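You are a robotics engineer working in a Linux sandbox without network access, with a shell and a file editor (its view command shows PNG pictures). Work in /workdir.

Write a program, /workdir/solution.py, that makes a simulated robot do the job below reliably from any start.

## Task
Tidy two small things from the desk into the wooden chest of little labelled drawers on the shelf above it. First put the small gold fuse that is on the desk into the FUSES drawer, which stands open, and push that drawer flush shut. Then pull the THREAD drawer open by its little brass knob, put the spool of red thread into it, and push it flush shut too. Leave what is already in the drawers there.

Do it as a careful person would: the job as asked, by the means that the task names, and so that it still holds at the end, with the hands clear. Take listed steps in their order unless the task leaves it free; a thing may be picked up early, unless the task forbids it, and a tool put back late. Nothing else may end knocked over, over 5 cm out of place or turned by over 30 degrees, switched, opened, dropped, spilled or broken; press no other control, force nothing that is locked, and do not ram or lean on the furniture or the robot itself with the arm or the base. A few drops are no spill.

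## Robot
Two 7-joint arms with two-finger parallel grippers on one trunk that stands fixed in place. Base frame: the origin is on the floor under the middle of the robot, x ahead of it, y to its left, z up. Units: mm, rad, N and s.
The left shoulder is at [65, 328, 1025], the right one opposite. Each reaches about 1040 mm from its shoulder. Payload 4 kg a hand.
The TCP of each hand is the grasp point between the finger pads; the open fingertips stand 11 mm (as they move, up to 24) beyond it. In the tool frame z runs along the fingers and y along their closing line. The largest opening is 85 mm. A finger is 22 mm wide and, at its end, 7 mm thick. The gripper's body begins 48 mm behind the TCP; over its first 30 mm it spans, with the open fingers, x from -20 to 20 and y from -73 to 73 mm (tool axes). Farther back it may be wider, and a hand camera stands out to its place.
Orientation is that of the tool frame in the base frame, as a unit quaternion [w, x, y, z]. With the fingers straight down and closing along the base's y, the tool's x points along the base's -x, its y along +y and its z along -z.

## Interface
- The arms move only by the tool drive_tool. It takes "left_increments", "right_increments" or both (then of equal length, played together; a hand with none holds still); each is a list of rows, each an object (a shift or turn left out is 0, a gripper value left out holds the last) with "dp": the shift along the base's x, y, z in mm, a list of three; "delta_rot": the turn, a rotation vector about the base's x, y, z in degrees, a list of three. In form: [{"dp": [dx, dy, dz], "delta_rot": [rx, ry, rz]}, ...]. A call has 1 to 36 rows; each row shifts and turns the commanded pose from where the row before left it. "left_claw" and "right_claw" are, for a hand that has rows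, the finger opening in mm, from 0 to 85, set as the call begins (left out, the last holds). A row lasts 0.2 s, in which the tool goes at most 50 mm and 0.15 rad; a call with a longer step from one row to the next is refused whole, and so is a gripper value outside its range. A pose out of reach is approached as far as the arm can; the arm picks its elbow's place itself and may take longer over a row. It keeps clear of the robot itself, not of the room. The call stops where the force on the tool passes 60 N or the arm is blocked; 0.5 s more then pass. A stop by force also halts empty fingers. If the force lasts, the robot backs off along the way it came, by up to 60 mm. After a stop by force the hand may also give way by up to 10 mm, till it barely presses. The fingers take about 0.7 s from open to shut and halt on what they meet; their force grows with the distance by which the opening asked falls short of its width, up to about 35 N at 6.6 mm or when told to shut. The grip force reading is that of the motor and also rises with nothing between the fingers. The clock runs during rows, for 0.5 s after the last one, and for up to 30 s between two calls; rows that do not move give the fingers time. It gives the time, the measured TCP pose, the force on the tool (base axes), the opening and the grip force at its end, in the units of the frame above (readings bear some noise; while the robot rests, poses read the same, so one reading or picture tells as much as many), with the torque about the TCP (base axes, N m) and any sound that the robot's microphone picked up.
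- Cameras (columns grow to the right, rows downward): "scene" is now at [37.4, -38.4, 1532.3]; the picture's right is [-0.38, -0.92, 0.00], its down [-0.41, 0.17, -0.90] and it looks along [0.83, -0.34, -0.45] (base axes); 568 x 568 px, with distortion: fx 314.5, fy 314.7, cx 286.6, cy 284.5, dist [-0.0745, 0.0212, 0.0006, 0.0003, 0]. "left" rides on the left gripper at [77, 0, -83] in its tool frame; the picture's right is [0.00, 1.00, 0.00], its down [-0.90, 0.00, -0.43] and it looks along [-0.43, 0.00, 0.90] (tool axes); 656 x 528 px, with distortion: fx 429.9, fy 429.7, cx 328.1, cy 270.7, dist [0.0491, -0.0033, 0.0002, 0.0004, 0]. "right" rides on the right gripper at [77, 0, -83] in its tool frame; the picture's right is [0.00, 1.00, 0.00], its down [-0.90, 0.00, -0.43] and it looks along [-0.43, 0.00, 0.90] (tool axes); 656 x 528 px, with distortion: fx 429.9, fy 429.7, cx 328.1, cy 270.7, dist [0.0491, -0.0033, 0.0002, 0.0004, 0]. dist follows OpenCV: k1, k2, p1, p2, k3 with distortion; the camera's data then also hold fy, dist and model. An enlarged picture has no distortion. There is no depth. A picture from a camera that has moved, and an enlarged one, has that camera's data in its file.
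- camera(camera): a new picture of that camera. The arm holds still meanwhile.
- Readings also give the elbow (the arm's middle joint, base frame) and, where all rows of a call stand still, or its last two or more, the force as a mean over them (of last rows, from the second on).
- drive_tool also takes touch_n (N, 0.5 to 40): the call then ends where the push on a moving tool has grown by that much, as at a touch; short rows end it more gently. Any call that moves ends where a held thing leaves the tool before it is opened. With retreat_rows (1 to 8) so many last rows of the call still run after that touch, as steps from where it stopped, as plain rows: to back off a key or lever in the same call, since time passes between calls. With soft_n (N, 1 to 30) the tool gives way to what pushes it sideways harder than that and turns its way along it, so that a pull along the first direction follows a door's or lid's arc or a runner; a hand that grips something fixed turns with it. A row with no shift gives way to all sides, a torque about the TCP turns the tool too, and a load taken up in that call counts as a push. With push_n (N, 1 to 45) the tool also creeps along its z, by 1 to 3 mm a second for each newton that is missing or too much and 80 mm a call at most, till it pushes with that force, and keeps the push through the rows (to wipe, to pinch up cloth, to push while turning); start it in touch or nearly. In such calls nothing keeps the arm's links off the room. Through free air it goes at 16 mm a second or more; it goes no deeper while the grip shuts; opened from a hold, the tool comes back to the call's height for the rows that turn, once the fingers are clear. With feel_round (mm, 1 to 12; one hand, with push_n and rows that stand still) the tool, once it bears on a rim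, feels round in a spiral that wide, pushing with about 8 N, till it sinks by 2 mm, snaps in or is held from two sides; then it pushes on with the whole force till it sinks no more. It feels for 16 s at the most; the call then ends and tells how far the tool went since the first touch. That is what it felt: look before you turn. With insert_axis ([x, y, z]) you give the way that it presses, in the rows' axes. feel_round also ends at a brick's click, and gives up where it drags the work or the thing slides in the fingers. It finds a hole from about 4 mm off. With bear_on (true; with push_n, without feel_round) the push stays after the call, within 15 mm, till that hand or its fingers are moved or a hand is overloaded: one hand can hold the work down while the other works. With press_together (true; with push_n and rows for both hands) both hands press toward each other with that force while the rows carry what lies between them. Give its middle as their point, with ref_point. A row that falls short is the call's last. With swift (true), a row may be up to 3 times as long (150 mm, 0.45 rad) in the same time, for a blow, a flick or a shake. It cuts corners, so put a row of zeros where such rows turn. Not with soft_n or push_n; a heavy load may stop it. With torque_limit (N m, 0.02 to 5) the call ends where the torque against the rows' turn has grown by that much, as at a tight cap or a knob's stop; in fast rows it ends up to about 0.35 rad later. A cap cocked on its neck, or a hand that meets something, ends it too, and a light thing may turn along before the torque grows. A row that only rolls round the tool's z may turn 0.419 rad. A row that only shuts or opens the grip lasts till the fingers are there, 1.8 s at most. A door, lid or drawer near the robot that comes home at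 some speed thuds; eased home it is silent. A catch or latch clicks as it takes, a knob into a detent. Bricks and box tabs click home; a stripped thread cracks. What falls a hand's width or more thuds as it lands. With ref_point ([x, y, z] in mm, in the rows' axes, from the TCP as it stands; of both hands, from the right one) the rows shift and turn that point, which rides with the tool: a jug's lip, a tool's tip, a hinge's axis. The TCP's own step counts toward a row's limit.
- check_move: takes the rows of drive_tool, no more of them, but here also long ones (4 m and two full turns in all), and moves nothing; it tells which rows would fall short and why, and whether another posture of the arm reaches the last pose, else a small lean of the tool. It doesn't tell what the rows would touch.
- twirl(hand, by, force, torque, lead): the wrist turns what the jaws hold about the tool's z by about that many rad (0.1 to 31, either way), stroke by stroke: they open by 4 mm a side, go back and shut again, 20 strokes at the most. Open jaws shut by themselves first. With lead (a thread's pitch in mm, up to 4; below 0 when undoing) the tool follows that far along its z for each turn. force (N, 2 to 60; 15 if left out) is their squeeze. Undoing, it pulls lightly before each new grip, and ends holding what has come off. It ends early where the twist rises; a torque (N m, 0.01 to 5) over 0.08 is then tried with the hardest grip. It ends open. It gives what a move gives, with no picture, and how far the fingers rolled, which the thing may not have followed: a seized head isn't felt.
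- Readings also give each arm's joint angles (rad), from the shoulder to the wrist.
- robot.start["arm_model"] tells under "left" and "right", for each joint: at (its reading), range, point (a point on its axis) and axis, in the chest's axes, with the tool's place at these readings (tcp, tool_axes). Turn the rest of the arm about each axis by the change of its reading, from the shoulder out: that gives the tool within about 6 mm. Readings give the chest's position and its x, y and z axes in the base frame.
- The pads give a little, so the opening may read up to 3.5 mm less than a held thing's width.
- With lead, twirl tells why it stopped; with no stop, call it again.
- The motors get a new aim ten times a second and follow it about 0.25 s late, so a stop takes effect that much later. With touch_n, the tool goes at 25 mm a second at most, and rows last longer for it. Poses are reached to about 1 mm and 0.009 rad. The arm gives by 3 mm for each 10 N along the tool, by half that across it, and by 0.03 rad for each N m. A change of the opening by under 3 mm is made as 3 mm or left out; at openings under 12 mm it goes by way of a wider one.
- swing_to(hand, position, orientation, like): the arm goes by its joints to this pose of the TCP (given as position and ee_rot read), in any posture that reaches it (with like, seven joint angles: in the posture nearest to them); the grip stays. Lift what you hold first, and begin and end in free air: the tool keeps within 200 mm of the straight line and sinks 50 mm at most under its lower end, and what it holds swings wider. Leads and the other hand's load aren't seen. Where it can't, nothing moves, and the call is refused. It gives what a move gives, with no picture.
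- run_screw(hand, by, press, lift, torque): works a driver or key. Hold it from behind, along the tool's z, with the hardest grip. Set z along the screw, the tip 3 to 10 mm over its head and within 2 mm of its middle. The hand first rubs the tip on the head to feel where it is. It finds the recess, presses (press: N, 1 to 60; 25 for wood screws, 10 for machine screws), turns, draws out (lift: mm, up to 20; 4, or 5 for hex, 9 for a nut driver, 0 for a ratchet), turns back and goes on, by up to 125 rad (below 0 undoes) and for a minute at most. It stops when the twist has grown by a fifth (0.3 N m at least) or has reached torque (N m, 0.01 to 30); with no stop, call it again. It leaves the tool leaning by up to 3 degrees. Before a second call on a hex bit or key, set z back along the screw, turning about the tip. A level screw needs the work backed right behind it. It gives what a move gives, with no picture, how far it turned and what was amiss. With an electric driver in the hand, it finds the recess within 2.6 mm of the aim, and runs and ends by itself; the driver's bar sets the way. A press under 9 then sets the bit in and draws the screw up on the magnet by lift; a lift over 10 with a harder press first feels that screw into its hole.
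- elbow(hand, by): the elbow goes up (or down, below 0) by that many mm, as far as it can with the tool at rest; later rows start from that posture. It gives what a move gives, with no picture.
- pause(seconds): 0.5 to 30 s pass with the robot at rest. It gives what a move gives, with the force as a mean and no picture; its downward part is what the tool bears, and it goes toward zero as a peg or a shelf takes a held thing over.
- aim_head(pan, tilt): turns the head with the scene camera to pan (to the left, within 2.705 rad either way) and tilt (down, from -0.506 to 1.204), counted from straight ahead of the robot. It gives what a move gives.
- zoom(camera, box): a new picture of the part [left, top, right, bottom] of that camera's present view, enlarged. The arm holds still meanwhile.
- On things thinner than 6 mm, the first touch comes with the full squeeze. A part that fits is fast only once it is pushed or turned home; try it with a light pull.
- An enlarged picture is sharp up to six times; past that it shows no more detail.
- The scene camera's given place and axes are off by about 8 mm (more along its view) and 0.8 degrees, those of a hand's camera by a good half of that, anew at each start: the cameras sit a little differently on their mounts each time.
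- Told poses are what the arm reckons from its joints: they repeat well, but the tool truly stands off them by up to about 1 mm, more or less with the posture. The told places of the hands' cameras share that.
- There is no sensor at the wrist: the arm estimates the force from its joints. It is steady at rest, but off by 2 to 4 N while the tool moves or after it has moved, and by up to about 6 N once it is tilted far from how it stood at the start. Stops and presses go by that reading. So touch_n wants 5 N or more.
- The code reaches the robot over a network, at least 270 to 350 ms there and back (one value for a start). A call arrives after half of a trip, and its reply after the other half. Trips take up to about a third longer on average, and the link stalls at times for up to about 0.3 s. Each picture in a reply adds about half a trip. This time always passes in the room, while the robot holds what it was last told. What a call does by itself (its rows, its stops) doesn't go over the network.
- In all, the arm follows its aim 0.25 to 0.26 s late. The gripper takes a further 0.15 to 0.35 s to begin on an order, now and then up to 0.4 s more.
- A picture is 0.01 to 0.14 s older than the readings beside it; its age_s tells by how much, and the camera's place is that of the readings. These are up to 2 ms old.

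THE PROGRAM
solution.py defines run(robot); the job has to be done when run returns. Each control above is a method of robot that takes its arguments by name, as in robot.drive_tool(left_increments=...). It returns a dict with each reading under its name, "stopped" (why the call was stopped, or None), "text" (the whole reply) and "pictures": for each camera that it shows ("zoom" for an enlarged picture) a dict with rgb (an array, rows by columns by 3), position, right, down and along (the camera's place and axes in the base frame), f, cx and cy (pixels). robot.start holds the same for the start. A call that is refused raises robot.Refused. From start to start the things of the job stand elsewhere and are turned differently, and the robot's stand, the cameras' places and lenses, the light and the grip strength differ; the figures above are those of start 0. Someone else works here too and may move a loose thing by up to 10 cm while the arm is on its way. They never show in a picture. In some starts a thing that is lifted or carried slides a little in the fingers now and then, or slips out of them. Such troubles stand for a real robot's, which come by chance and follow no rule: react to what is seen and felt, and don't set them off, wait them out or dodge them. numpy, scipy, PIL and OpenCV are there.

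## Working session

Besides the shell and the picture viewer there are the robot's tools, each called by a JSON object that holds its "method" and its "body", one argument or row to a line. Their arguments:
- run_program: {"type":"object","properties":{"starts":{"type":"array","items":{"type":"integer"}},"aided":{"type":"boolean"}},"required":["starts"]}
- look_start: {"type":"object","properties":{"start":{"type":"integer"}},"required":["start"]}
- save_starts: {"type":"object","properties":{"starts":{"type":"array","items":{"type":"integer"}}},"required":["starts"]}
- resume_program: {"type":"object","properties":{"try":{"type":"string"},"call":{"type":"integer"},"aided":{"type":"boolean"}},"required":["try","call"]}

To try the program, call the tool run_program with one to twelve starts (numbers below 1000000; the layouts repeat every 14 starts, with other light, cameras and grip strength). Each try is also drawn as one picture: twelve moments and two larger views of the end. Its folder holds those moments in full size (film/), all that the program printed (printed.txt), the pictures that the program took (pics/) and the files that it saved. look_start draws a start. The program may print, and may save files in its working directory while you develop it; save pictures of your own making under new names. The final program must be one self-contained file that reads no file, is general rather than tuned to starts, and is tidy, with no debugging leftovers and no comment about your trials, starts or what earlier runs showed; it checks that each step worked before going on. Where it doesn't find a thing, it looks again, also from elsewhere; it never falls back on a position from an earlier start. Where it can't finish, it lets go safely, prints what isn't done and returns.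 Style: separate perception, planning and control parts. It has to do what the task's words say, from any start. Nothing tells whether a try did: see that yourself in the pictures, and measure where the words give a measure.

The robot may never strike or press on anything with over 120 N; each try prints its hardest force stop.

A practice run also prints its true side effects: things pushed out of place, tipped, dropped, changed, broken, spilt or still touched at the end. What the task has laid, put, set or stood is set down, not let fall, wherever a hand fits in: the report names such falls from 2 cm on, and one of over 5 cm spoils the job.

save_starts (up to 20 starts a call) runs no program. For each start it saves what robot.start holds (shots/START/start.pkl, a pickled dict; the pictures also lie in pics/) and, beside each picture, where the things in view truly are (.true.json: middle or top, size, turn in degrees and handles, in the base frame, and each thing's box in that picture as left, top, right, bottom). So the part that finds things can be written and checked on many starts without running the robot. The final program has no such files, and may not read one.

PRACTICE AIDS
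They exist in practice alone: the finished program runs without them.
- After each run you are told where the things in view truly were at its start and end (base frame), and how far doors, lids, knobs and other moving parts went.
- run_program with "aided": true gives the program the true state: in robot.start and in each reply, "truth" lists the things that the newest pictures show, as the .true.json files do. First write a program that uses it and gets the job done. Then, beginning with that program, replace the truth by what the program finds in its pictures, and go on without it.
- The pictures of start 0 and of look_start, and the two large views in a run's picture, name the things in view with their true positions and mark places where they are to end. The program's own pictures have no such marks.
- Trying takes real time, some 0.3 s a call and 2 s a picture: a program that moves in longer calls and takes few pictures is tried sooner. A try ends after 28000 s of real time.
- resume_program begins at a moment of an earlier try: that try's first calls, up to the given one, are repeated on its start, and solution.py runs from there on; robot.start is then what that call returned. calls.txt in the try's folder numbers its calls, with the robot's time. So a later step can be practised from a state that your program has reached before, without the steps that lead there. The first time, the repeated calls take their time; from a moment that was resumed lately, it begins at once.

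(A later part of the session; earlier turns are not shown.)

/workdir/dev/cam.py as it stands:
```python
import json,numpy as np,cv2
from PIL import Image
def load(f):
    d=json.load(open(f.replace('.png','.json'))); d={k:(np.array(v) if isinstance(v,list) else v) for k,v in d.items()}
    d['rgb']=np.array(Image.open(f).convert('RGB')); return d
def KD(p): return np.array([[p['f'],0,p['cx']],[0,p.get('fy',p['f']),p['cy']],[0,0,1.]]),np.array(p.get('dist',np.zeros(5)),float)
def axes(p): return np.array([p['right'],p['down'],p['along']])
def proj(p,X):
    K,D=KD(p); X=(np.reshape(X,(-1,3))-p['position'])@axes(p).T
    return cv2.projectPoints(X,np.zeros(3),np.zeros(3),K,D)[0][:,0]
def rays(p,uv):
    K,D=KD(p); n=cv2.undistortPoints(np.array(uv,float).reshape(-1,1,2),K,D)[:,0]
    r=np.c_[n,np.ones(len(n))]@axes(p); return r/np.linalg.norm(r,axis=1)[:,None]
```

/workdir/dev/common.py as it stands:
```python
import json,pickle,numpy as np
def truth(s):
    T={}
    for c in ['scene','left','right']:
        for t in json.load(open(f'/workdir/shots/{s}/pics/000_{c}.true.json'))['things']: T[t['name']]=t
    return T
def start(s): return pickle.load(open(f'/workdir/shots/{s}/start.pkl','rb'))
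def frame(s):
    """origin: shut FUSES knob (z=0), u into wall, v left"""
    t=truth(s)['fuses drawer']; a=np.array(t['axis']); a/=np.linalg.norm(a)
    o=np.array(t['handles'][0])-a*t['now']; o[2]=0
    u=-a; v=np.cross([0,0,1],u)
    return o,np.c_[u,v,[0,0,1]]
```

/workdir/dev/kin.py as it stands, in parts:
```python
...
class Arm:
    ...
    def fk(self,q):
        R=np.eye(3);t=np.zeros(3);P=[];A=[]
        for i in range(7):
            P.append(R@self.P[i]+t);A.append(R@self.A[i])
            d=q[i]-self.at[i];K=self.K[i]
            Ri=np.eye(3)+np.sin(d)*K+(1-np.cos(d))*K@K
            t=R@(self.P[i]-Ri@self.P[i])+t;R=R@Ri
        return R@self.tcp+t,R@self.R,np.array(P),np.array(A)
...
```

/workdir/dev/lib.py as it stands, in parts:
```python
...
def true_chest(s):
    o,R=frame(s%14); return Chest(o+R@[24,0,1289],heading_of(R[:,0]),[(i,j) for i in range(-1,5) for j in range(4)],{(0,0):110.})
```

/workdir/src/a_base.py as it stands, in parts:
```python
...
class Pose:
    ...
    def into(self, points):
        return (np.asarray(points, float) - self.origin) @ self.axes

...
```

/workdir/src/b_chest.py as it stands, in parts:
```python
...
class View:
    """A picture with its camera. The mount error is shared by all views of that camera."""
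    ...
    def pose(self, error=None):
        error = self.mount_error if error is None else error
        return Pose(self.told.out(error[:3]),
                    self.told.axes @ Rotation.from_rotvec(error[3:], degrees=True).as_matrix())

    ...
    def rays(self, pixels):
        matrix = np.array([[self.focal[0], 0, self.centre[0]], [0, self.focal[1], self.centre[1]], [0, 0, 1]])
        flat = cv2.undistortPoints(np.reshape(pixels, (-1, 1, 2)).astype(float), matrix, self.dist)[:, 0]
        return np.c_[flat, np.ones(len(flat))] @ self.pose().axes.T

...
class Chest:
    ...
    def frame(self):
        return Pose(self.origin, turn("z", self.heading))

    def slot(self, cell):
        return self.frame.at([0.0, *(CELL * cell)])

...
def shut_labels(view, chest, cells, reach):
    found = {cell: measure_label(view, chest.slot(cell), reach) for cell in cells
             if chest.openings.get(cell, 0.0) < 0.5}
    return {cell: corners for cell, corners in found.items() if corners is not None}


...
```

```bash
cd /workdir && cat src/b_chest.py && cat dev/lib.py && cat dev/t3.py
```

```text
# ======================================================================================
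# Perception: pictures
# ======================================================================================

class View:
    """A picture with its camera. The mount error is shared by all views of that camera."""

    def __init__(self, picture, mount_error=None):
        self.rgb = np.ascontiguousarray(picture["rgb"], np.uint8)
        self.size = np.array(self.rgb.shape[1::-1])
        self.focal = np.array([picture["f"], picture.get("fy", picture["f"])], float)
        self.centre = np.array([picture["cx"], picture["cy"]], float)
        self.dist = np.array(picture.get("dist", np.zeros(5)), float)
        axes = np.c_[picture["right"], picture["down"], picture["along"]]
        self.told = Pose(np.array(picture["position"], float), Rotation.from_matrix(axes).as_matrix())
        self.mount_error = np.zeros(6) if mount_error is None else mount_error

    def pose(self, error=None):
        error = self.mount_error if error is None else error
        return Pose(self.told.out(error[:3]),
                    self.told.axes @ Rotation.from_rotvec(error[3:], degrees=True).as_matrix())

    def project(self, points, error=None):
        local = self.pose(error).into(points)
        x, y = np.moveaxis(local[..., :2] / np.maximum(local[..., 2:], 1e-3), -1, 0)
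        k1, k2, p1, p2, k3 = self.dist
        r2 = np.minimum(x * x + y * y, 3.0)
        radial = 1 + r2 * (k1 + r2 * (k2 + r2 * k3))
        bent = np.stack([x * radial + 2 * p1 * x * y + p2 * (r2 + 2 * x * x),
                         y * radial + 2 * p2 * x * y + p1 * (r2 + 2 * y * y)], -1)
        return bent * self.focal + self.centre

    def rays(self, pixels):
        matrix = np.array([[self.focal[0], 0, self.centre[0]], [0, self.focal[1], self.centre[1]], [0, 0, 1]])
        flat = cv2.undistortPoints(np.reshape(pixels, (-1, 1, 2)).astype(float), matrix, self.dist)[:, 0]
        return np.c_[flat, np.ones(len(flat))] @ self.pose().axes.T

    def on_level(self, pixels, z):
        """Where the pixels' rays meet the level plane at height z."""
        rays, eye = self.rays(pixels), self.pose().origin
        return eye + rays * (z - eye[2]) / np.minimum(rays[:, 2:], -1e-3)

    def shows(self, points, margin=0.0):
        pixels = self.project(points)
        return ((pixels >= margin) & (pixels <= self.size - 1 - margin)).all(-1)

    def sample(self, image, points, outside=0.0):
        """The values of an image of this view at a 2D array of points."""
        pixels = np.clip(self.project(points), -9, 9999).astype(np.float32)
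        return cv2.remap(image, pixels, None, cv2.INTER_LINEAR, borderValue=(outside,) * 3)


def blur(image, sigma):
    return cv2.GaussianBlur(np.asarray(image, np.float32), (0, 0), sigma)


def plane_grid(origin, rows_axis, columns_axis, rows, columns):
    return origin + np.multiply.outer(rows, rows_axis)[:, None] + np.multiply.outer(columns, columns_axis)[None]


# ======================================================================================
# Perception: the chest of drawers
# ======================================================================================

LABEL_CORNERS = np.c_[np.zeros(4), LABEL * [[1, 1], [-1, 1], [-1, -1], [1, -1]]]


@dataclass
class Chest:
    """The plane of the shut fronts, with its origin on the label of cell (0, 0)."""
    origin: np.ndarray
    heading: float
    cells: list = field(default_factory=list)
    openings: dict = field(default_factory=dict)

    @property
    def frame(self):
        return Pose(self.origin, turn("z", self.heading))

    def slot(self, cell):
        return self.frame.at([0.0, *(CELL * cell)])

    def drawer(self, cell, opening=None):
        return self.slot(cell).at([-(self.openings.get(cell, 0.0) if opening is None else opening), 0, 0])


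def paleness(view):
    return view.rgb[..., 2].astype(np.float32)


def label_blobs(view):
    """Middles and areas (px) of oblong pale patches on a wood-coloured ground."""
    pale, rgb = blur(paleness(view), 0.7), view.rgb.astype(np.float32)
    span = int(view.focal[0] / 20) | 1
    ground = cv2.medianBlur(pale.astype(np.uint8), min(2 * span + 1, 151)).astype(np.float32)
    close = np.ones((3, int(view.focal[0] / 110) | 1), np.uint8)
    mask = cv2.morphologyEx((pale > 1.7 * ground + 12).astype(np.uint8), cv2.MORPH_CLOSE, close)
    blobs = []
    for contour in cv2.findContours(mask, cv2.RETR_EXTERNAL, cv2.CHAIN_APPROX_SIMPLE)[0]:
        middle, sides, _ = cv2.minAreaRect(contour)
        short, long = sorted(np.add(sides, 1.0))
        if not (0.025 < long / view.focal[0] < 0.2 and 2.0 < long / short < 7.0):
            continue
        x, y, w, h = cv2.boundingRect(contour)
        around = rgb[max(y - h, 0):y + 2 * h, max(x - h, 0):x + w + h].reshape(-1, 3)
        red, green, blue = np.median(around, axis=0)
        if w > h and red > 1.15 * green > 1.15 * blue:
            blobs.append([*middle, long * short])
    return np.reshape(blobs, (-1, 3))


def guess_chest(view):
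    """The upright plane on which most label blobs fall into the drawers' lattice."""
    blobs = label_blobs(view)
    if len(blobs) < 6:
        return None
    rays, eye = view.rays(blobs[:, :2]), view.pose().origin
    depths = np.arange(350.0, 1500.0, 4.0)
    best_score, best = 0.0, None
    for heading in heading_of(np.median(rays, axis=0)) + np.arange(-60.0, 60.0):
        local = rays @ turn("z", heading)
        ahead = np.maximum(local[:, 0], 0.05)
        spots = depths[:, None, None] * (local[:, 1:] / ahead[:, None])
        areas = blobs[:, 2] * (depths[:, None] / view.focal[0]) ** 2 / ahead ** 3
        weights = np.exp(-2 * np.log(areas / (4.8 * LABEL.prod())) ** 2)
        phases = (np.exp(2j * np.pi * spots / CELL) * weights[..., None]).sum(1)
        scores = np.abs(phases).sum(1) / 2
        k = scores.argmax()
        if scores[k] > best_score:
            best_score, best = scores[k], (heading, depths[k], np.angle(phases[k]) / (2 * np.pi) * CELL, spots[k])
    if best_score < 4.0:
        return None
    heading, depth, offset, spots = best
    steps = (spots - offset) / CELL
    cells = np.round(steps)[(np.abs(steps - np.round(steps)) * CELL).max(1) < 12].astype(int)
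    cells = [tuple(map(int, c)) for c in cells if (np.abs(cells - c).sum(1) == 1).any()]
    if len(cells) < 6:
        return None
    return Chest(eye + turn("z", heading) @ [depth, *offset], heading, cells)


def label_patch(view, drawer, margin, step):
    """The drawer's front around its label, seen square on."""
    across, up = (np.arange(-round((half + margin) / step), round((half + margin) / step) + 1) * step
                  for half in LABEL)
    return view.sample(paleness(view), plane_grid(drawer.origin, -UP, -drawer.axes[:, 1], up, across))


def edge_line(patch, expected, span):
    """The line (offset, slope) along which the patch turns pale, going down its rows near a given one."""
    first = int(round(expected)) - 6
    band = np.gradient(blur(patch, 1.0), axis=0)[first:first + 13, span]
    peak = np.clip(band.argmax(0), 2, 10)
    near = np.arange(-2, 3)[:, None] + peak
    weights = np.maximum(np.take_along_axis(band, near, 0), 1e-3) ** 2
    rows = first + (weights * near).sum(0) / weights.sum(0)
    slope, offset = np.polyfit(span, rows, 1)
    return offset, slope, np.std(rows - offset - slope * span)


def measure_label(view, drawer, reach):
    """The pixels of the corners of the label that lies within reach of its expected place, or None."""
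    step, border = 0.5, 5.0
    if not view.shows(drawer.out(LABEL_CORNERS * 1.1), 3).all():
        return None
    patch = label_patch(view, drawer, reach + border, step)
    rim, (wide, high) = int(border / step), np.round(2 * LABEL / step).astype(int)
    template = np.pad(np.ones((high, wide), np.float32), rim)
    filled = cv2.morphologyEx(patch, cv2.MORPH_CLOSE, np.ones((9, 13), np.uint8))
    _, likeness, _, (left, top) = cv2.minMaxLoc(cv2.matchTemplate(filled, template, cv2.TM_CCOEFF_NORMED))
    if likeness < 0.8:
        return None
    left, top, (rows, columns) = left + rim, top + rim, patch.shape
    along, down = np.arange(left + 6, left + wide - 6), np.arange(top + 4, top + high - 4)
    lines = [edge_line(filled, top - 0.5, along), edge_line(-filled, top + high - 0.5, along),
             edge_line(filled.T, left - 0.5, down), edge_line(-filled.T, left + wide - 0.5, down)]
    if max(line[2] for line in lines) > 1.0:
        return None
    corners = []
    for level, side in ((0, 2), (0, 3), (1, 3), (1, 2)):
        row = lines[level][0] + lines[level][1] * (left if side == 2 else left + wide)
        column = lines[side][0] + lines[side][1] * (top + high / 2)
        corners.append([0.0, ((columns - 1) / 2 - column) * step, ((rows - 1) / 2 - row) * step])
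    return view.project(drawer.out(corners))


def shut_labels(view, chest, cells, reach):
    found = {cell: measure_label(view, chest.slot(cell), reach) for cell in cells
             if chest.openings.get(cell, 0.0) < 0.5}
    return {cell: corners for cell, corners in found.items() if corners is not None}


def fit_chest(views, chest, reach, with_mount):
    """Refit the chest's place, and the views' mount error if asked, to the labels that they show."""
    seen = [(view, shut_labels(view, chest, chest.cells, reach)) for view in views]
    seen = [(view, labels) for view, labels in seen if len(labels) >= 2]
    if len(seen) < (3 if with_mount else 1):
        raise Trouble("too few labels of the chest were seen")
    data = [(view, np.vstack([LABEL_CORNERS + [0.0, *(CELL * cell)] for cell in labels]),
             np.vstack(list(labels.values()))) for view, labels in seen]

    def misses(x):
        frame = Pose(x[:3], turn("z", x[3]))
        errors = x[4:10] + x[10:].reshape(-1, 6) if with_mount else [None] * len(data)
        terms = [(view.project(frame.out(local), error) - pixels).ravel()
                 for (view, local, pixels), error in zip(data, errors)]
        if with_mount:      # a mount sits within a few mm; each told pose may stray a little more
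            terms += [x[4:10] / np.repeat([8.0, 1.0], 3), (x[10:].reshape(-1, 6) / np.repeat([0.6, 0.12], 3)).ravel()]
        return np.concatenate(terms)

    first = np.r_[chest.origin, chest.heading]
    if with_mount:
        first = np.r_[first, views[0].mount_error, np.zeros(6 * len(data))]
    fit = least_squares(misses, first, loss="soft_l1", f_scale=1.0)
    if np.median(np.abs(fit.fun)) > 1.5:
        raise Trouble("the labels do not fit the chest's lattice")
    chest.origin, chest.heading = fit.x[:3], fit.x[3]
    if with_mount:
        views[0].mount_error[:] = fit.x[4:10]
    return {cell for _, labels in seen for cell in labels}


def measure_opening(view, chest, cell):
    """How far a drawer stands out, from its label and the shut labels around it; None if unseen."""
    others = shut_labels(view, chest, [c for c in chest.cells if c != cell], 5.0)
    error = view.mount_error
    if len(others) >= 2:
        points = np.vstack([chest.slot(c).out(LABEL_CORNERS) for c in others])
        pixels = np.vstack(list(others.values()))
        error = least_squares(lambda e: np.r_[(view.project(points, e) - pixels).ravel(),
                                              (e - view.mount_error) / np.repeat([2.0, 0.3], 3)],
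                              error, loss="soft_l1").x
    best_miss, best = 1.2, None
    for guess in np.arange(0.0, DRAWER_TRAVEL + 5, 8.0):
        corners = measure_label(view, chest.drawer(cell, guess), 6.0)
        if corners is not None:
            fit = least_squares(lambda x: (view.project(chest.drawer(cell, x[0]).out(LABEL_CORNERS), error)
                                           - corners).ravel(), [guess])
            distance = np.linalg.norm(chest.drawer(cell, guess).origin - view.pose().origin)
            miss = np.sqrt(np.mean(fit.fun ** 2)) * distance / view.focal[0]
            if miss < best_miss:
                best_miss, best = miss, float(fit.x[0])
    return best


def inked_part(ink):
    """The part of an image that bears ink, at a standard size, with its mean taken off."""
    rows, columns = (np.flatnonzero((ink > 0.5).any(axis)) for axis in (1, 0))
    if len(rows) < 3 or len(columns) < 3:
        return np.zeros((16, 96), np.float32)
    part = blur(cv2.resize(ink[rows[0]:rows[-1] + 1, columns[0]:columns[-1] + 1], (96, 16),
                           interpolation=cv2.INTER_AREA), 1.0)
    return (part - part.mean()) / np.linalg.norm(part - part.mean())


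@lru_cache(None)
def printed(word):
    canvas = np.zeros((120, 80 * len(word) + 40), np.uint8)
    cv2.putText(canvas, word, (20, 95), cv2.FONT_HERSHEY_SIMPLEX, 3.0, 255, 10, cv2.LINE_AA)
    return inked_part(canvas.astype(np.float32) / 255)


def word_likeness(view, drawer, word):
    """How much the label of this drawer reads like the word, from -1 to 1."""
    patch = label_patch(view, drawer, -1.2, 0.25)
    dark, pale = np.percentile(patch, [3, 90])
    return float((inked_part(np.clip((pale - patch) / max(pale - dark, 1.0), 0, 1)) * printed(word)).sum())


import glob,sys,json
import numpy as np
from PIL import Image
src=''.join(open(f).read() for f in sorted(glob.glob('/workdir/src/[a-z]_*.py')))
exec(compile(src,'sol','exec'))
from cam import load
from common import truth,frame
import common
np.set_printoptions(precision=2,suppress=True,linewidth=160)
def save(a,n='m'): Image.fromarray(np.clip(a,0,255).astype(np.uint8)).save(f'/workdir/pics/{n}.png')
def tile(ims,cols):
    ims=[np.dstack([i]*3) if i.ndim==2 else i for i in ims]
    h=max(i.shape[0] for i in ims);w=max(i.shape[1] for i in ims)
    W=np.zeros((h*((len(ims)+cols-1)//cols),w*cols,3),np.uint8)
    for k,i in enumerate(ims): W[h*(k//cols):h*(k//cols)+i.shape[0],w*(k%cols):w*(k%cols)+i.shape[1]]=np.clip(i,0,255)
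    return W
def true_chest(s):
    o,R=frame(s%14); return Chest(o+R@[24,0,1289],heading_of(R[:,0]),[(i,j) for i in range(-1,5) for j in range(4)],{(0,0):110.})
from lib import *
import time
for s in range(14):
    v=View(common.start(s)['pictures']['scene']); t=time.time()
    c=guess_chest(v); T=true_chest(s)
    if c is None: print(s,len(label_blobs(v)),None); continue
    e=T.frame.into(c.slot(c.cells[0]).origin); e[1:]-=np.round(e[1:]/CELL)*CELL
    print(s,len(label_blobs(v)),len(c.cells),round(c.heading-T.heading,1),e,round(time.time()-t,2))
v=View(load('../runs/002_start8/pics/001_zoom.png'));c=guess_chest(v);print(c)
print(len(fit_chest([v],c,12,False)),c.origin,c.heading)
allc=[(i,j) for i in range(min(x[0] for x in c.cells),max(x[0] for x in c.cells)+1) for j in range(min(x[1] for x in c.cells),max(x[1] for x in c.cells)+1)]
for cell in allc:
    o=measure_opening(v,c,cell)
    print(cell,o and round(o,1),o is not None and [round(word_likeness(v,c.drawer(cell,o),w),2) for w in('FUSES','THREAD')],end='; ')
```

```bash
cd /workdir && cat dev/kin.py dev/explib.py dev/t2.py dev/common.py dev/cam.py dev/mont.py && cat dev/main.py
```

```text
import numpy as np
from scipy.spatial.transform import Rotation as Rot

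def unit(v):
    v=np.asarray(v,float); return v/np.linalg.norm(v)

class Arm:
    def __init__(self,start,hand):
        m=start['arm_model'][hand]
        C=np.array(start['chest axes']).T; c=np.array(start['chest position'])
        self.at=np.array(m['at']); self.lo,self.hi=np.array(m['range']).T
        self.P=np.array(m['point'])@C.T+c
        self.A=np.array(m['axis'])@C.T; self.A/=np.linalg.norm(self.A,axis=1)[:,None]
        self.tcp=C@np.array(m['tcp'])+c
        self.R=Rot.from_matrix(C@np.array(m['tool_axes']).T).as_matrix()
        self.K=np.array([np.cross(np.eye(3),a) for a in self.A])
    def fk(self,q):
        R=np.eye(3);t=np.zeros(3);P=[];A=[]
        for i in range(7):
            P.append(R@self.P[i]+t);A.append(R@self.A[i])
            d=q[i]-self.at[i];K=self.K[i]
            Ri=np.eye(3)+np.sin(d)*K+(1-np.cos(d))*K@K
            t=R@(self.P[i]-Ri@self.P[i])+t;R=R@Ri
        return R@self.tcp+t,R@self.R,np.array(P),np.array(A)
    def ik(self,p,R,q0,n=60):
        q=np.array(q0,float)
        for _ in range(n):
            x,Rx,P,A=self.fk(q)
            e=np.r_[p-x,300*Rot.from_matrix(R@Rx.T).as_rotvec()]
            if np.abs(e).max()<.05: break
            J=np.r_[np.cross(A,x-P).T,300*A.T]
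            dq=J.T@np.linalg.solve(J@J.T+25*np.eye(6),e)
            dq*=min(1,.3/np.abs(dq).max())
            q=np.clip(q+dq,self.lo+.03,self.hi-.03)
        return q,np.linalg.norm(e)

def tool_rot(yaw,pitch,up=True):
    """fingers point along heading yaw, pitch below level (deg); camera on the upper side if up"""
    y,p=np.radians([yaw,pitch])
    z=np.array([np.cos(y)*np.cos(p),np.sin(y)*np.cos(p),-np.sin(p)])
    x=np.array([np.cos(y)*np.sin(p),np.sin(y)*np.sin(p),np.cos(p)])*(1 if up else -1)
    return np.c_[x,np.cross(z,x),z]
def quat(R): return np.roll(Rot.from_matrix(R).as_quat(),1).tolist()
def mat(q): return Rot.from_quat(np.roll(q,-1)).as_matrix()
import time
class Ex:
    def __init__(s,robot):
        s.r=robot; s.last=robot.start; s.arms={h:Arm(robot.start,h) for h in('left','right')} if 'arm_model' in robot.start else None
    def pose(s,h): return np.array(s.last[h+'_position']),mat(s.last[h+'_ee_rot'])
    def show(s,h,tag=''):
        l=s.last; print(tag,l['time_s'],l['stopped'],l[h+'_position'],'q',l[h+'_joint angles'],'F',l[h+'_wrist_force'],'op',l[h+'_opening'],l[h+'_finger_force'],'el',l[h+'_elbow'], [x for x in l['text'].split('\n') if 'sound' in x or 'heard' in x])
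    def swing(s,h,p,R,like=None):
        kw={}
        if like is not None:
            q,e=s.arms[h].ik(np.array(p,float),R,like); print('ik',np.round(q,2),round(e,2)); kw['like']=q.tolist()
        try: s.last=s.r.swing_to(hand=h,position=list(map(float,p)),orientation=quat(R),**kw)
        except s.r.Refused as e: print('refused',e); return
        s.show(h,'swing')
    def line(s,h,p,R=None,step=30,claw=None,**kw):
        p0,R0=s.pose(h); R=R0 if R is None else R
        d=np.array(p,float)-p0; w=Rot.from_matrix(R@R0.T).as_rotvec()
        n=max(1,int(np.ceil(max(np.linalg.norm(d)/step,np.linalg.norm(w)/.12))))
        a={h+'_increments':[{'dp':(d/n).tolist(),'delta_rot':np.degrees(w/n).tolist()}]*n}
        if claw is not None: a[h+'_claw']=claw
        s.last=s.r.drive_tool(**a,**kw); s.show(h,'line')
    def claw(s,h,w):
        s.last=s.r.drive_tool(**{h+'_increments':[{}],h+'_claw':w}); s.show(h,'claw')
    def cam(s,c): return s.r.camera(camera=c)
def cam_pose(c,target,roll_up=True):
    """tool pose whose camera sits at c and looks at target"""
    d=unit(np.array(target,float)-c); yaw=np.degrees(np.arctan2(d[1],d[0])); pitch=np.degrees(np.arcsin(-d[2]))-25.4
    R=tool_rot(yaw,pitch); return np.array(c)-R@[77,0,-83],R
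from kin import *
import itertools
def box(x,y,z,step=3):
    g=[np.linspace(a,b,max(2,int(np.ceil((b-a)/step))+1)) for a,b in(x,y,z)]
    P=np.array(np.meshgrid(*g)).reshape(3,-1).T
    lo=np.array([x[0],y[0],z[0]]);hi=np.array([x[1],y[1],z[1]])
    return P[((P==lo)|(P==hi)).any(1)]
def link(a,b,r,hx,step=3):
    a,b=np.array(a,float),np.array(b,float);L=np.linalg.norm(b-a);d=(b-a)/L
    P=box((-hx,hx),(-r,r),(-r*.7,L+r*.7),step)
    yz=a+P[:,2:3]*d+P[:,1:2]*np.array([d[1],-d[0]])
    return np.c_[P[:,0],yz]
def hand(w):
    ly=w/2-5.7;lz=np.sqrt(57.5**2-ly**2);tip=lz-33
    ang=np.arctan2(ly,lz)-np.arctan2(37,44)
    c,s=np.cos(ang),np.sin(ang);dr=np.array([30.6+31.5*c-3.8*s,-83.5-31.5*s-3.8*c])
    F=np.vstack([box((-11,11),(w/2,w/2+7),(tip-37.5,tip)),box((-8,8),(w/2+7,w/2+13),(tip-40,tip-6)),
      link((w/2+25.5,tip-51),dr,5.5,13.5),link((13.2,-77.5),(w/2+7.5,tip-44.5),6,19.5),link((w/2+7.5,tip-44.5),(w/2+25.5,tip-51),6,8)])
    return np.vstack([F,F*[1,-1,1],box((-20,20),(-42,42),(-97,-63),5),box((-68,-38),(-20,20),(-117,-78),5),box((-39,39),(-39,39),(-140,-97),6),box((66,102),(-21,21),(-100,-61),6)]),tip
def lowest(P,opening=110):
    """P rel. tip (a,b,z) -> lowest tip z so nothing touches"""
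    m=2
    a,b,z=P.T
    out=(a>-m)&(abs(b)<46.5+m); ins=(a>5+m)&(abs(b)<41.5-m)
    g=np.where(ins,1239,np.where(out,1306,0.))
    g=np.where((a>-32-m)&(a<=-m)&(abs(b)<10+m),1269,g)
    return (g+m-z).max()
for w,name in[(30,'fuse'),(36,'spool')]:
  H,tip=hand(w)
  for pitch in[25,30,35,40,45,50]:
    row=[]
    for yaw in[0,10,20,30,40]:
        R=tool_rot(yaw,pitch);P=(H-[0,0,tip])@R.T
        best=min((lowest(P+[a,b,0]),a,b) for a in range(50,101,5) for b in range(-16,17,2) if (P[:,0]+a).max()<108 and (P[P[:,2]>50,0]+a).max()<75)
        row.append('%d(%d,%d)'%(best[0]-11*np.cos(np.radians(pitch))-1239,best[1],best[2]))
    print(name,pitch,row)
import json,pickle,numpy as np
def truth(s):
    T={}
    for c in ['scene','left','right']:
        for t in json.load(open(f'/workdir/shots/{s}/pics/000_{c}.true.json'))['things']: T[t['name']]=t
    return T
def start(s): return pickle.load(open(f'/workdir/shots/{s}/start.pkl','rb'))
def frame(s):
    """origin: shut FUSES knob (z=0), u into wall, v left"""
    t=truth(s)['fuses drawer']; a=np.array(t['axis']); a/=np.linalg.norm(a)
    o=np.array(t['handles'][0])-a*t['now']; o[2]=0
    u=-a; v=np.cross([0,0,1],u)
    return o,np.c_[u,v,[0,0,1]]
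import json,numpy as np,cv2
from PIL import Image
def load(f):
    d=json.load(open(f.replace('.png','.json'))); d={k:(np.array(v) if isinstance(v,list) else v) for k,v in d.items()}
    d['rgb']=np.array(Image.open(f).convert('RGB')); return d
def KD(p): return np.array([[p['f'],0,p['cx']],[0,p.get('fy',p['f']),p['cy']],[0,0,1.]]),np.array(p.get('dist',np.zeros(5)),float)
def axes(p): return np.array([p['right'],p['down'],p['along']])
def proj(p,X):
    K,D=KD(p); X=(np.reshape(X,(-1,3))-p['position'])@axes(p).T
    return cv2.projectPoints(X,np.zeros(3),np.zeros(3),K,D)[0][:,0]
def rays(p,uv):
    K,D=KD(p); n=cv2.undistortPoints(np.array(uv,float).reshape(-1,1,2),K,D)[:,0]
    r=np.c_[n,np.ones(len(n))]@axes(p); return r/np.linalg.norm(r,axis=1)[:,None]
import sys
from PIL import Image, ImageDraw
def mont(files,out,cols=3,size=None):
    ims=[Image.open(f).convert('RGB') for f in files]
    if size: ims=[i.resize((size,int(size*i.height/i.width))) for i in ims]
    w=max(i.width for i in ims);h=max(i.height for i in ims)
    W=Image.new('RGB',(w*min(cols,len(ims)),h*((len(ims)+cols-1)//cols)))
    d=ImageDraw.Draw(W)
    for k,i in enumerate(ims):
        W.paste(i,(w*(k%cols),h*(k//cols))); d.text((w*(k%cols)+3,h*(k//cols)+3),'/'.join(files[k].split('/')[-3::2]),fill=(0,255,255))
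    W.save(out)
if __name__=='__main__':
    cols=int(sys.argv[1]); size=int(sys.argv[2])
    mont(sys.argv[3:],'/workdir/pics/m.png',cols,size)
def run(robot):
    e=Ex(robot); e.show=lambda *a:None
    T={}
    def upd(r):
        for t in r['truth']:
            if t['name']=='thread spool' and t['centre'][2]>1200 and t['tilt']==0: continue
            T[t['name']]=t
    upd(robot.start)
    t=T['fuses drawer']; a=unit(t['axis']); o=np.array(t['handles'][0])-a*t['now']; o[2]=0
    u=-a; v=np.cross([0,0,1],u); M=np.c_[u,v,[0,0,1]]; yaw0=np.degrees(np.arctan2(u[1],u[0]))
    W=lambda *p:o+M@np.array(p,float)
    sh={'left':np.array([60,330,1025.]),'right':np.array([60,-330,1025.])}
    best=lambda p:min(sh,key=lambda h:np.linalg.norm(sh[h]-p))
    def head(h,p): d=p-sh[h]; return np.degrees(np.arctan2(d[1],d[0]))
    h=best(W(0,0,1260)); s=1 if h=='left' else -1
    e.swing(h,[400,330*s,1150],tool_rot(0,55),like=[0,0,0,1.6,0,1,0])
    upd(e.cam('scene'))
    def log(name):
        upd(e.last); p,R=e.pose(h); t=T[name]; l=e.last
        print(name[:6],l['time_s'],'z',round(p[2]),'inhand',(R.T@(t['centre']-p)).round(0),'tilt',t['tilt'],'op',l[h+'_opening'],l[h+'_finger_force'],(l['stopped'] or '')[:90],l.get('heard',''), t['centre'] if l[h+'_opening']<5 else '')
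        return l[h+'_opening']>5
    def pick(name,corner):
        p=np.array(T[name]['centre']);R=tool_rot(head(h,p),40)
        e.line(h,p+[0,0,120]-60*R[:,2],R,claw=44)
        upd(e.cam(h)); p=np.array(T[name]['centre']); print(name,p,T[name]['tilt'])
        g=np.r_[p[:2],760+corner]-R@[-11,0,23.5]
        e.line(h,g+[0,0,50],R)
        e.line(h,g,R,step=10)
        e.claw(h,0);log(name)
        e.line(h,g+[0,0,100],R,step=15)
        if not log(name): e.cam(h); return
        for q in [g+[0,0,250],W(-250,0,1350),W(-170,0,1350),W(-250,0,1350),g+[0,0,200],g+[0,0,30]]:
            e.line(h,q,R)
            if not log(name): e.cam('scene');e.cam(h);return
        return g,R
    for name,c,fall in [('plug fuse',12,3),('thread spool',20,3),('plug fuse',12,3)]:
        if T[name]['tilt']>5: continue
        r=pick(name,c)
        if r:
            g,R=r
            e.line(h,g+[0,0,fall],R,step=5);e.claw(h,44);log(name)
        e.line(h,e.pose(h)[0]+[0,0,max(0,950-e.pose(h)[0][2])])
```

```bash
cd /workdir && ls runs/004_start8/pics | grep png | tr '\n' ' '; echo; ls runs/005_start9/pics | grep png | tr '\n' ' '; echo; ls runs/005_start0/pics | grep png | tr '\n' ' '; echo; ls runs/003_start8/pics | grep png | tr '\n' ' '; ls runs/006_start9/pics | grep png | tr '\n' ' '; python3 dev/mont.py 3 520 $(ls runs/004_start8/pics/*.png | sed -n 4,12p)
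```

```text
000_left.png 000_right.png 000_scene.png 005_scene.png 009_scene.png 010_zoom.png 013_zoom.png 015_zoom.png 017_zoom.png 021_left.png 022_scene.png 024_left.png 025_scene.png 027_left.png 028_scene.png 030_left.png 031_scene.png 033_left.png 036_left.png 038_left.png 
000_left.png 000_right.png 000_scene.png 005_scene.png 007_left.png 010_left.png 012_left.png 014_left.png 017_left.png 021_left.png 023_left.png 028_left.png 031_left.png 033_left.png 037_left.png 045_left.png 050_right.png 053_right.png 055_right.png 058_right.png 060_right.png 067_right.png 072_right.png 074_right.png 077_right.png 079_right.png 081_right.png 085_right.png 088_right.png 093_right.png 095_right.png 097_right.png 101_right.png 108_right.png 
000_left.png 000_right.png 000_scene.png 005_scene.png 007_right.png 010_right.png 012_right.png 014_right.png 017_right.png 021_right.png 023_right.png 028_right.png 031_right.png 033_right.png 037_right.png 045_right.png 049_right.png 052_right.png 054_right.png 057_right.png 059_right.png 065_right.png 071_right.png 074_right.png 076_right.png 078_right.png 081_right.png 085_right.png 087_right.png 092_right.png 094_right.png 096_right.png 100_right.png 107_right.png 
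000_left.png 000_right.png 000_scene.png 004_scene.png 005_right.png 007_right.png 008_left.png 009_zoom.png 012_right.png 013_zoom.png 015_zoom.png 019_left.png 020_scene.png 022_left.png 023_scene.png 026_right.png 028_right.png 031_right.png 000_left.png 000_right.png 000_scene.png 003_scene.png 005_left.png 025_left.png 046_left.png 
```

View /workdir/pics/m.png

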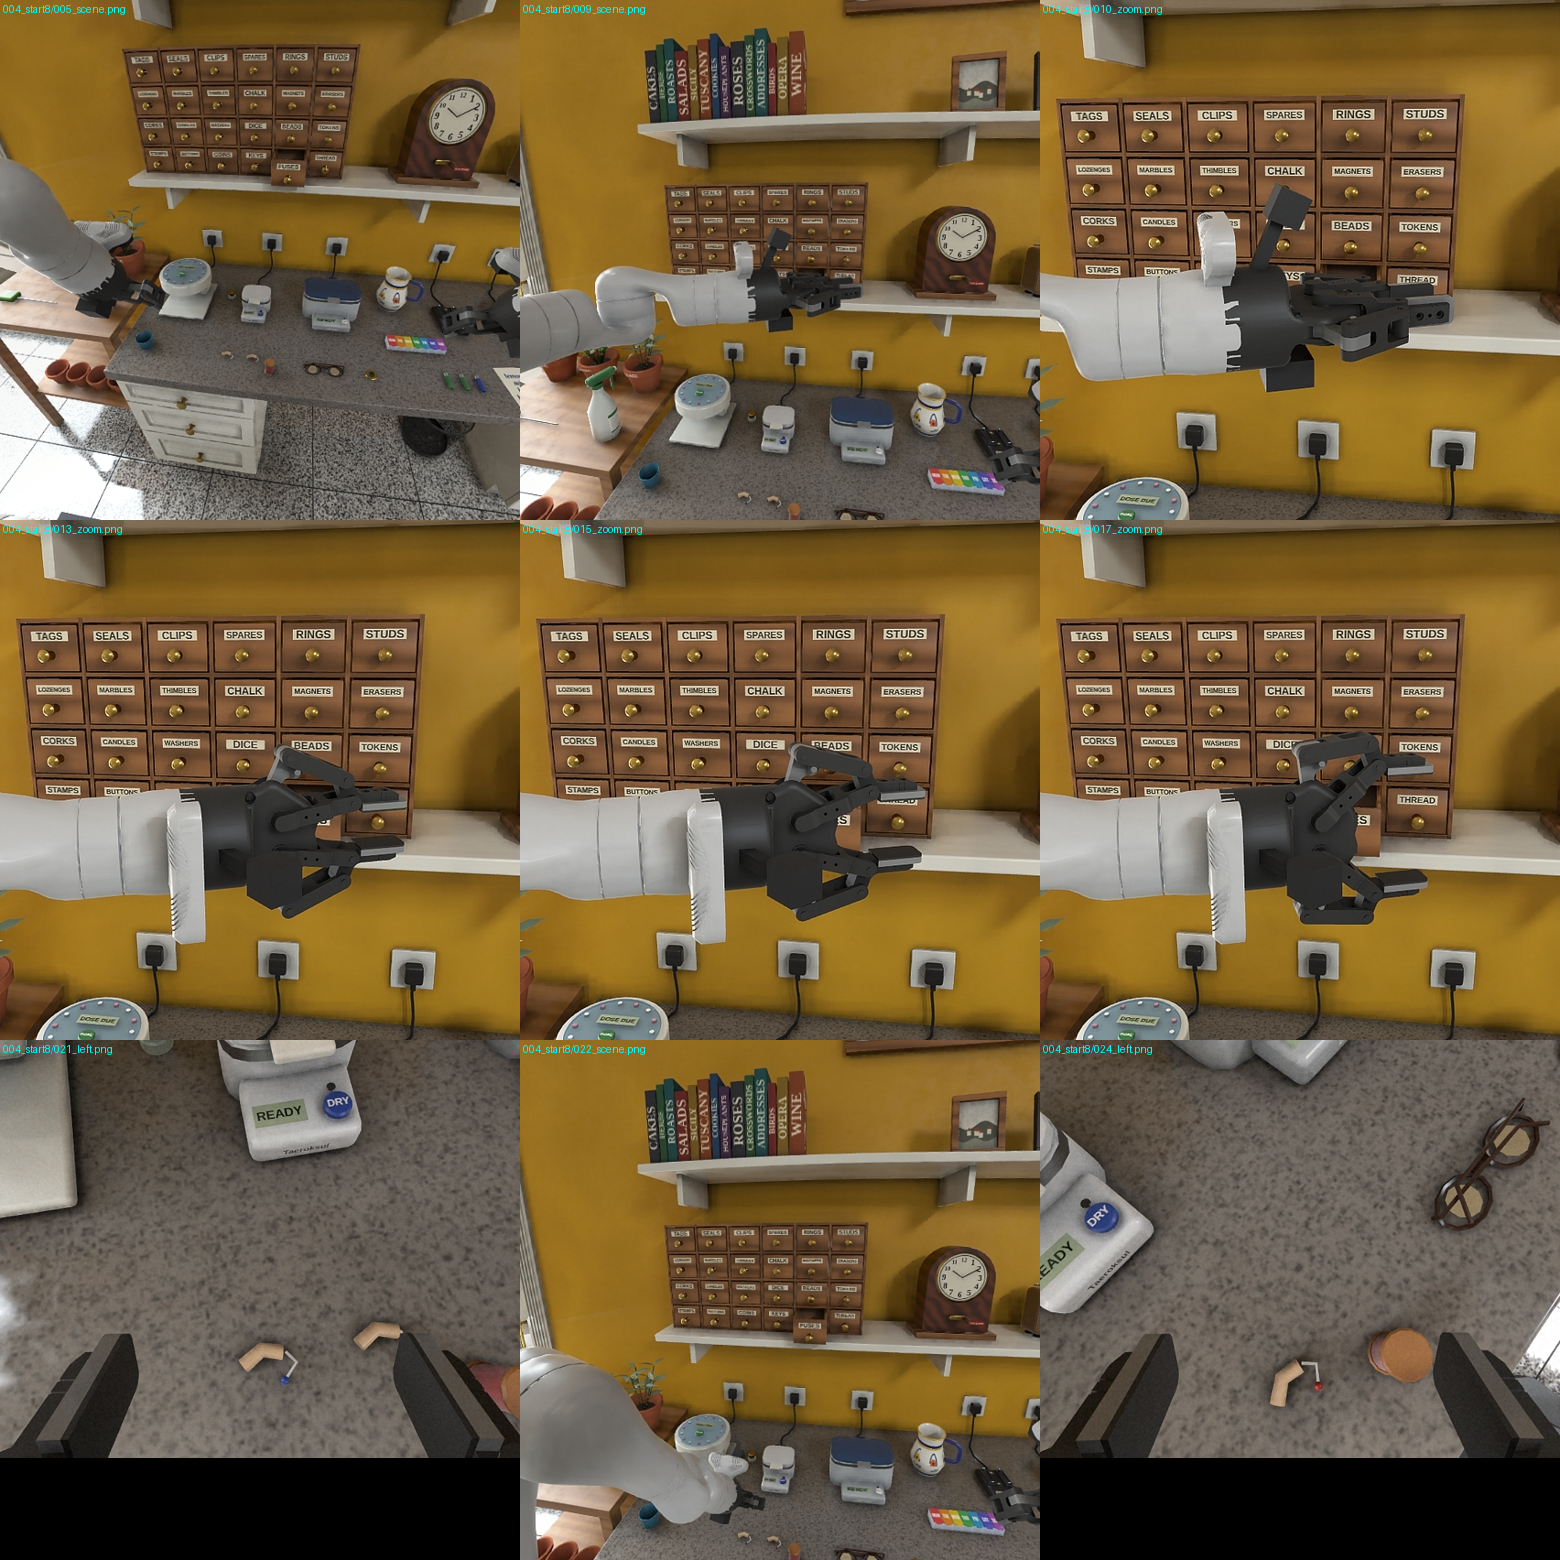

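```bash
cd /workdir && python3 dev/mont.py 4 480 runs/005_start9/pics/{007_left,010_left,017_left,023_left,031_left,050_right,053_right,060_right,067_right,072_right,081_right,085_right}.png
```

```text
(no output)
```

View /workdir/pics/m.png

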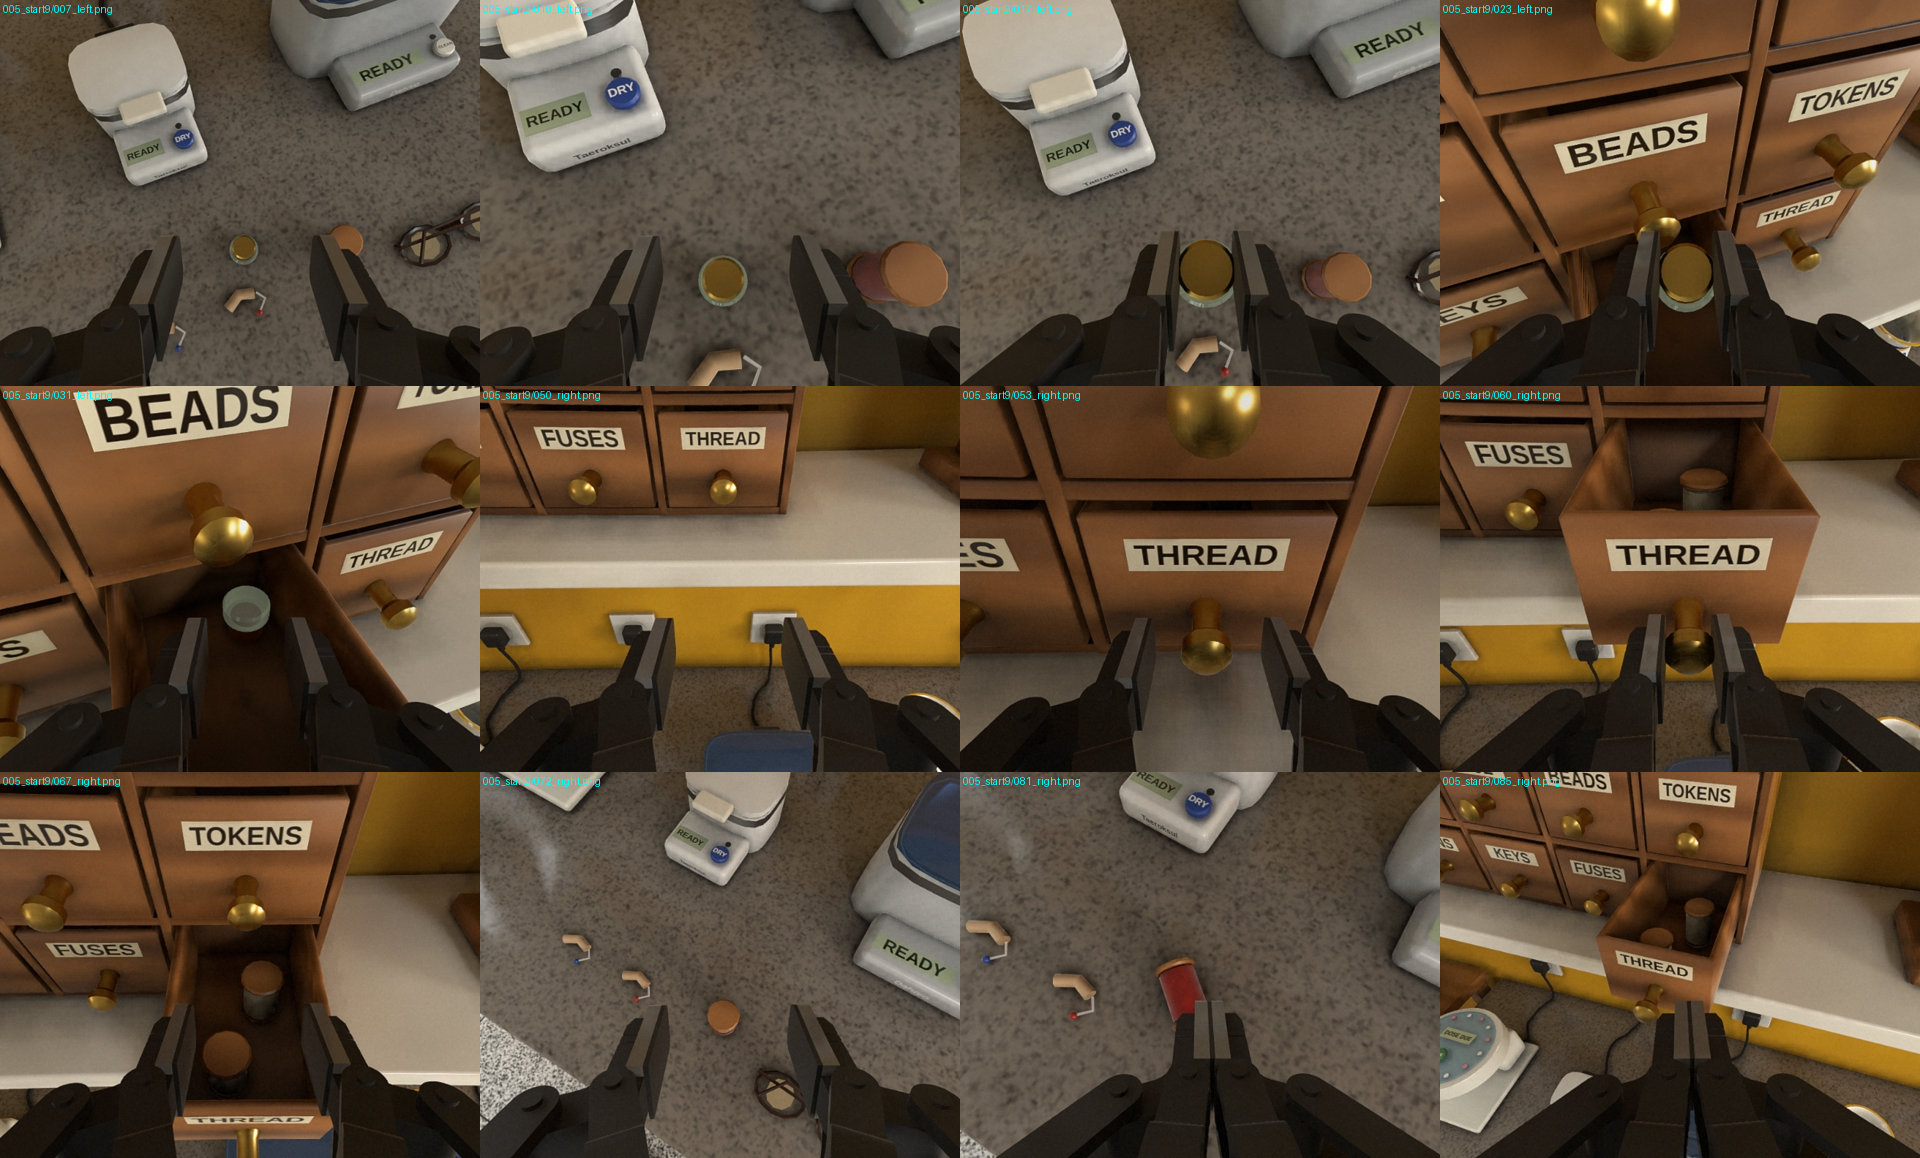

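```bash
cd /workdir/dev && cat > t4.py <<'E'
from lib import *
from kin import Arm
st=common.start(8)
for h in('left','right'):
    a=Arm(st,h); print(h,a.lo,a.hi); 
    print(a.P, np.linalg.norm(a.P[3]-a.P[1]),np.linalg.norm(a.P[5]-a.P[3]),np.linalg.norm(a.tcp-a.P[5]))
    for q in [(0,-.75,0,2.3,0,.9,0),(0,0,0,1.6,0,1,0)]:
        p,R,P,A=a.fk(np.array(q)); print(q,p,R[:,2],R[:,0],'elbow',P[3],'wrist',P[5])
print(st.keys())
for s in range(14):
    o,R=frame(s); c=true_chest(s); print(s,round(c.heading),c.origin, st and common.start(s)['head pan, tilt'], c.frame.into([60,330,1025]),c.frame.into([60,-330,1025]))
T=true_chest(8)
vs=[View(load(f'../runs/003_start8/pics/{n}.png')) for n in ('026_right','028_right','031_right','007_right','012_right','005_right')]
for v in vs:
    L=shut_labels(v,T,T.cells,15); print(len(L),T.frame.into(v.pose().origin))
    for c,k in L.items():
        r=v.rays(k); e=v.pose().origin; sl=T.slot(c); el=sl.into(e); rl=r@sl.axes; P=el+rl*(-el[0]/rl[:,:1])
        print('   ',c,'w %.1f h %.1f'%((P[0,1]-P[1,1]+P[3,1]-P[2,1])/2,(P[0,2]-P[3,2]+P[1,2]-P[2,2])/2),P.mean(0)[1:],end=';')
    print()
E
python3 t4.py
```

```text
left [-3.05 -2.2  -3.05  0.03 -3.05 -2.04 -3.05] [3.05 2.2  3.05 2.53 3.05 2.04 3.05]
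[[  60.1  329.9  896.4]
 [  54.9  328.4 1024.8]
 [  64.   275.5 1228.3]
 [  81.7  218.9 1430.3]
 [ 276.   294.4 1435.4]
 [ 373.5  335.5 1438.9]
 [ 373.5  335.3 1271.4]] 420.87853354620023 314.3513321110633 309.50008077543396
(0, -0.75, 0, 2.3, 0, 0.9, 0) [ 284.97  328.53 1100.92] [ 0.64 -0.   -0.77] [0.77 0.   0.64] elbow [-226.7   335.37 1332.68] wrist [  87.52  328.77 1339.26]
(0, 0, 0, 1.6, 0, 1, 0) [ 533.9   328.52 1171.3 ] [ 0.52 -0.   -0.86] [ 0.86 -0.    0.52] elbow [  60.13  335.36 1445.59] wrist [ 374.28  328.75 1436.46]
right [-3.05 -2.2  -3.05  0.03 -3.05 -2.04 -3.05] [3.05 2.2  3.05 2.53 3.05 2.04 3.05]
[[  60.1 -330.1  896.4]
 [  55.  -328.3 1024.8]
 [  75.6 -251.8 1219.8]
 [ 105.6 -172.5 1412.5]
 [ 284.4 -278.6 1429.1]
 [ 373.6 -334.8 1438.8]
 [ 374.  -334.8 1271.3]] 420.8863148167211 314.4152986099754 309.5008077533886
(0, -0.75, 0, 2.3, 0, 0.9, 0) [ 284.94 -328.78 1100.78] [ 0.64 -0.   -0.77] [ 0.77 -0.    0.64] elbow [-226.68 -335.46 1332.74] wrist [  87.6  -328.91 1339.21]
(0, 0, 0, 1.6, 0, 1, 0) [ 533.88 -328.81 1171.12] [ 0.52 -0.   -0.86] [ 0.86 -0.    0.52] elbow [  60.18 -335.46 1445.61] wrist [ 374.39 -328.93 1436.37]
dict_keys(['stopped', 'text', 'time_s', 'left_position', 'left_ee_rot', 'left_wrist_force', 'left_moment', 'left_opening', 'left_finger_force', 'left_joint angles', 'left_elbow', 'right_position', 'right_ee_rot', 'right_wrist_force', 'right_moment', 'right_opening', 'right_finger_force', 'right_joint angles', 'right_elbow', 'chest position', 'chest axes', 'head pan, tilt', 'pictures', 'arm_model'])
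0 -45 [ 899.75 -483.75 1289.  ] [-0.391, 0.463] [-1169.2    -18.38  -264.  ] [-702.51 -485.08 -264.  ]
1 0 [ 929.  244. 1289.] [0.471, 0.489] [-869.   86. -264.] [-869. -574. -264.]
2 -45 [ 687.75 -695.75 1289.  ] [-0.545, 0.504] [-1169.2    281.43  -264.  ] [-702.51 -185.26 -264.  ]
3 -90 [ 344. -928. 1289.] [-0.944, 0.536] [-1258.  -284.  -264.] [-598. -284. -264.]
4 0 [ 929.  244. 1289.] [0.403, 0.557] [-869.   86. -264.] [-869. -574. -264.]
5 -45 [ 828.75 -554.75 1289.  ] [-0.588, 0.4] [-1169.2     82.02  -264.  ] [-702.51 -384.67 -264.  ]
6 -45 [ 758.75 -625.75 1289.  ] [-0.597, 0.454] [-1169.91   181.73  -264.  ] [-703.22 -284.96 -264.  ]
7 -45 [ 687.75 -625.75 1289.  ] [-0.52, 0.545] [-1119.71   231.93  -264.  ] [-653.02 -234.76 -264.  ]
8 0 [ 929.   44. 1289.] [0.145, 0.579] [-869.  286. -264.] [-869. -374. -264.]
9 0 [ 929.   44. 1289.] [0.124, 0.489] [-869.  286. -264.] [-869. -374. -264.]
10 0 [ 929.  -56. 1289.] [-0.143, 0.497] [-869.  386. -264.] [-869. -274. -264.]
11 0 [ 929. -156. 1289.] [-0.084, 0.567] [-869.  486. -264.] [-869. -174. -264.]
12 0 [ 929.  244. 1289.] [0.463, 0.553] [-869.   86. -264.] [-869. -574. -264.]
13 0 [ 929.  244. 1289.] [0.215, 0.553] [-869.   86. -264.] [-869. -574. -264.]
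4 [-208.2 -244.8   80.3]
    (-1, 0) w 63.5 h 15.6 [-1.45  4.99];    (-1, 1) w 63.3 h 15.4 [-1.49  6.6 ];    (0, 1) w 63.4 h 15.4 [0.36 6.33];    (1, 1) w 64.0 h 15.5 [2.34 6.1 ];
6 [-208.3 -244.7   80.3]
    (-1, 0) w 63.5 h 15.6 [-1.42  4.98];    (-1, 1) w 63.4 h 15.4 [-1.44  6.65];    (0, 1) w 63.6 h 15.4 [0.5  6.37];    (1, 1) w 63.6 h 15.5 [2.31 6.13];    (2, 1) w 64.2 h 15.5 [4.51 5.76];    (3, 2) w 64.3 h 15.5 [6.   6.84];
1 [-229.  -124.2   41.9]
    (-1, 0) w 64.0 h 15.6 [0.58 4.6 ];
0 [-631.9 -378.   -76.8]

0 [-631.9 -378.   -76.8]

0 [-631.9 -378.   -76.8]
```

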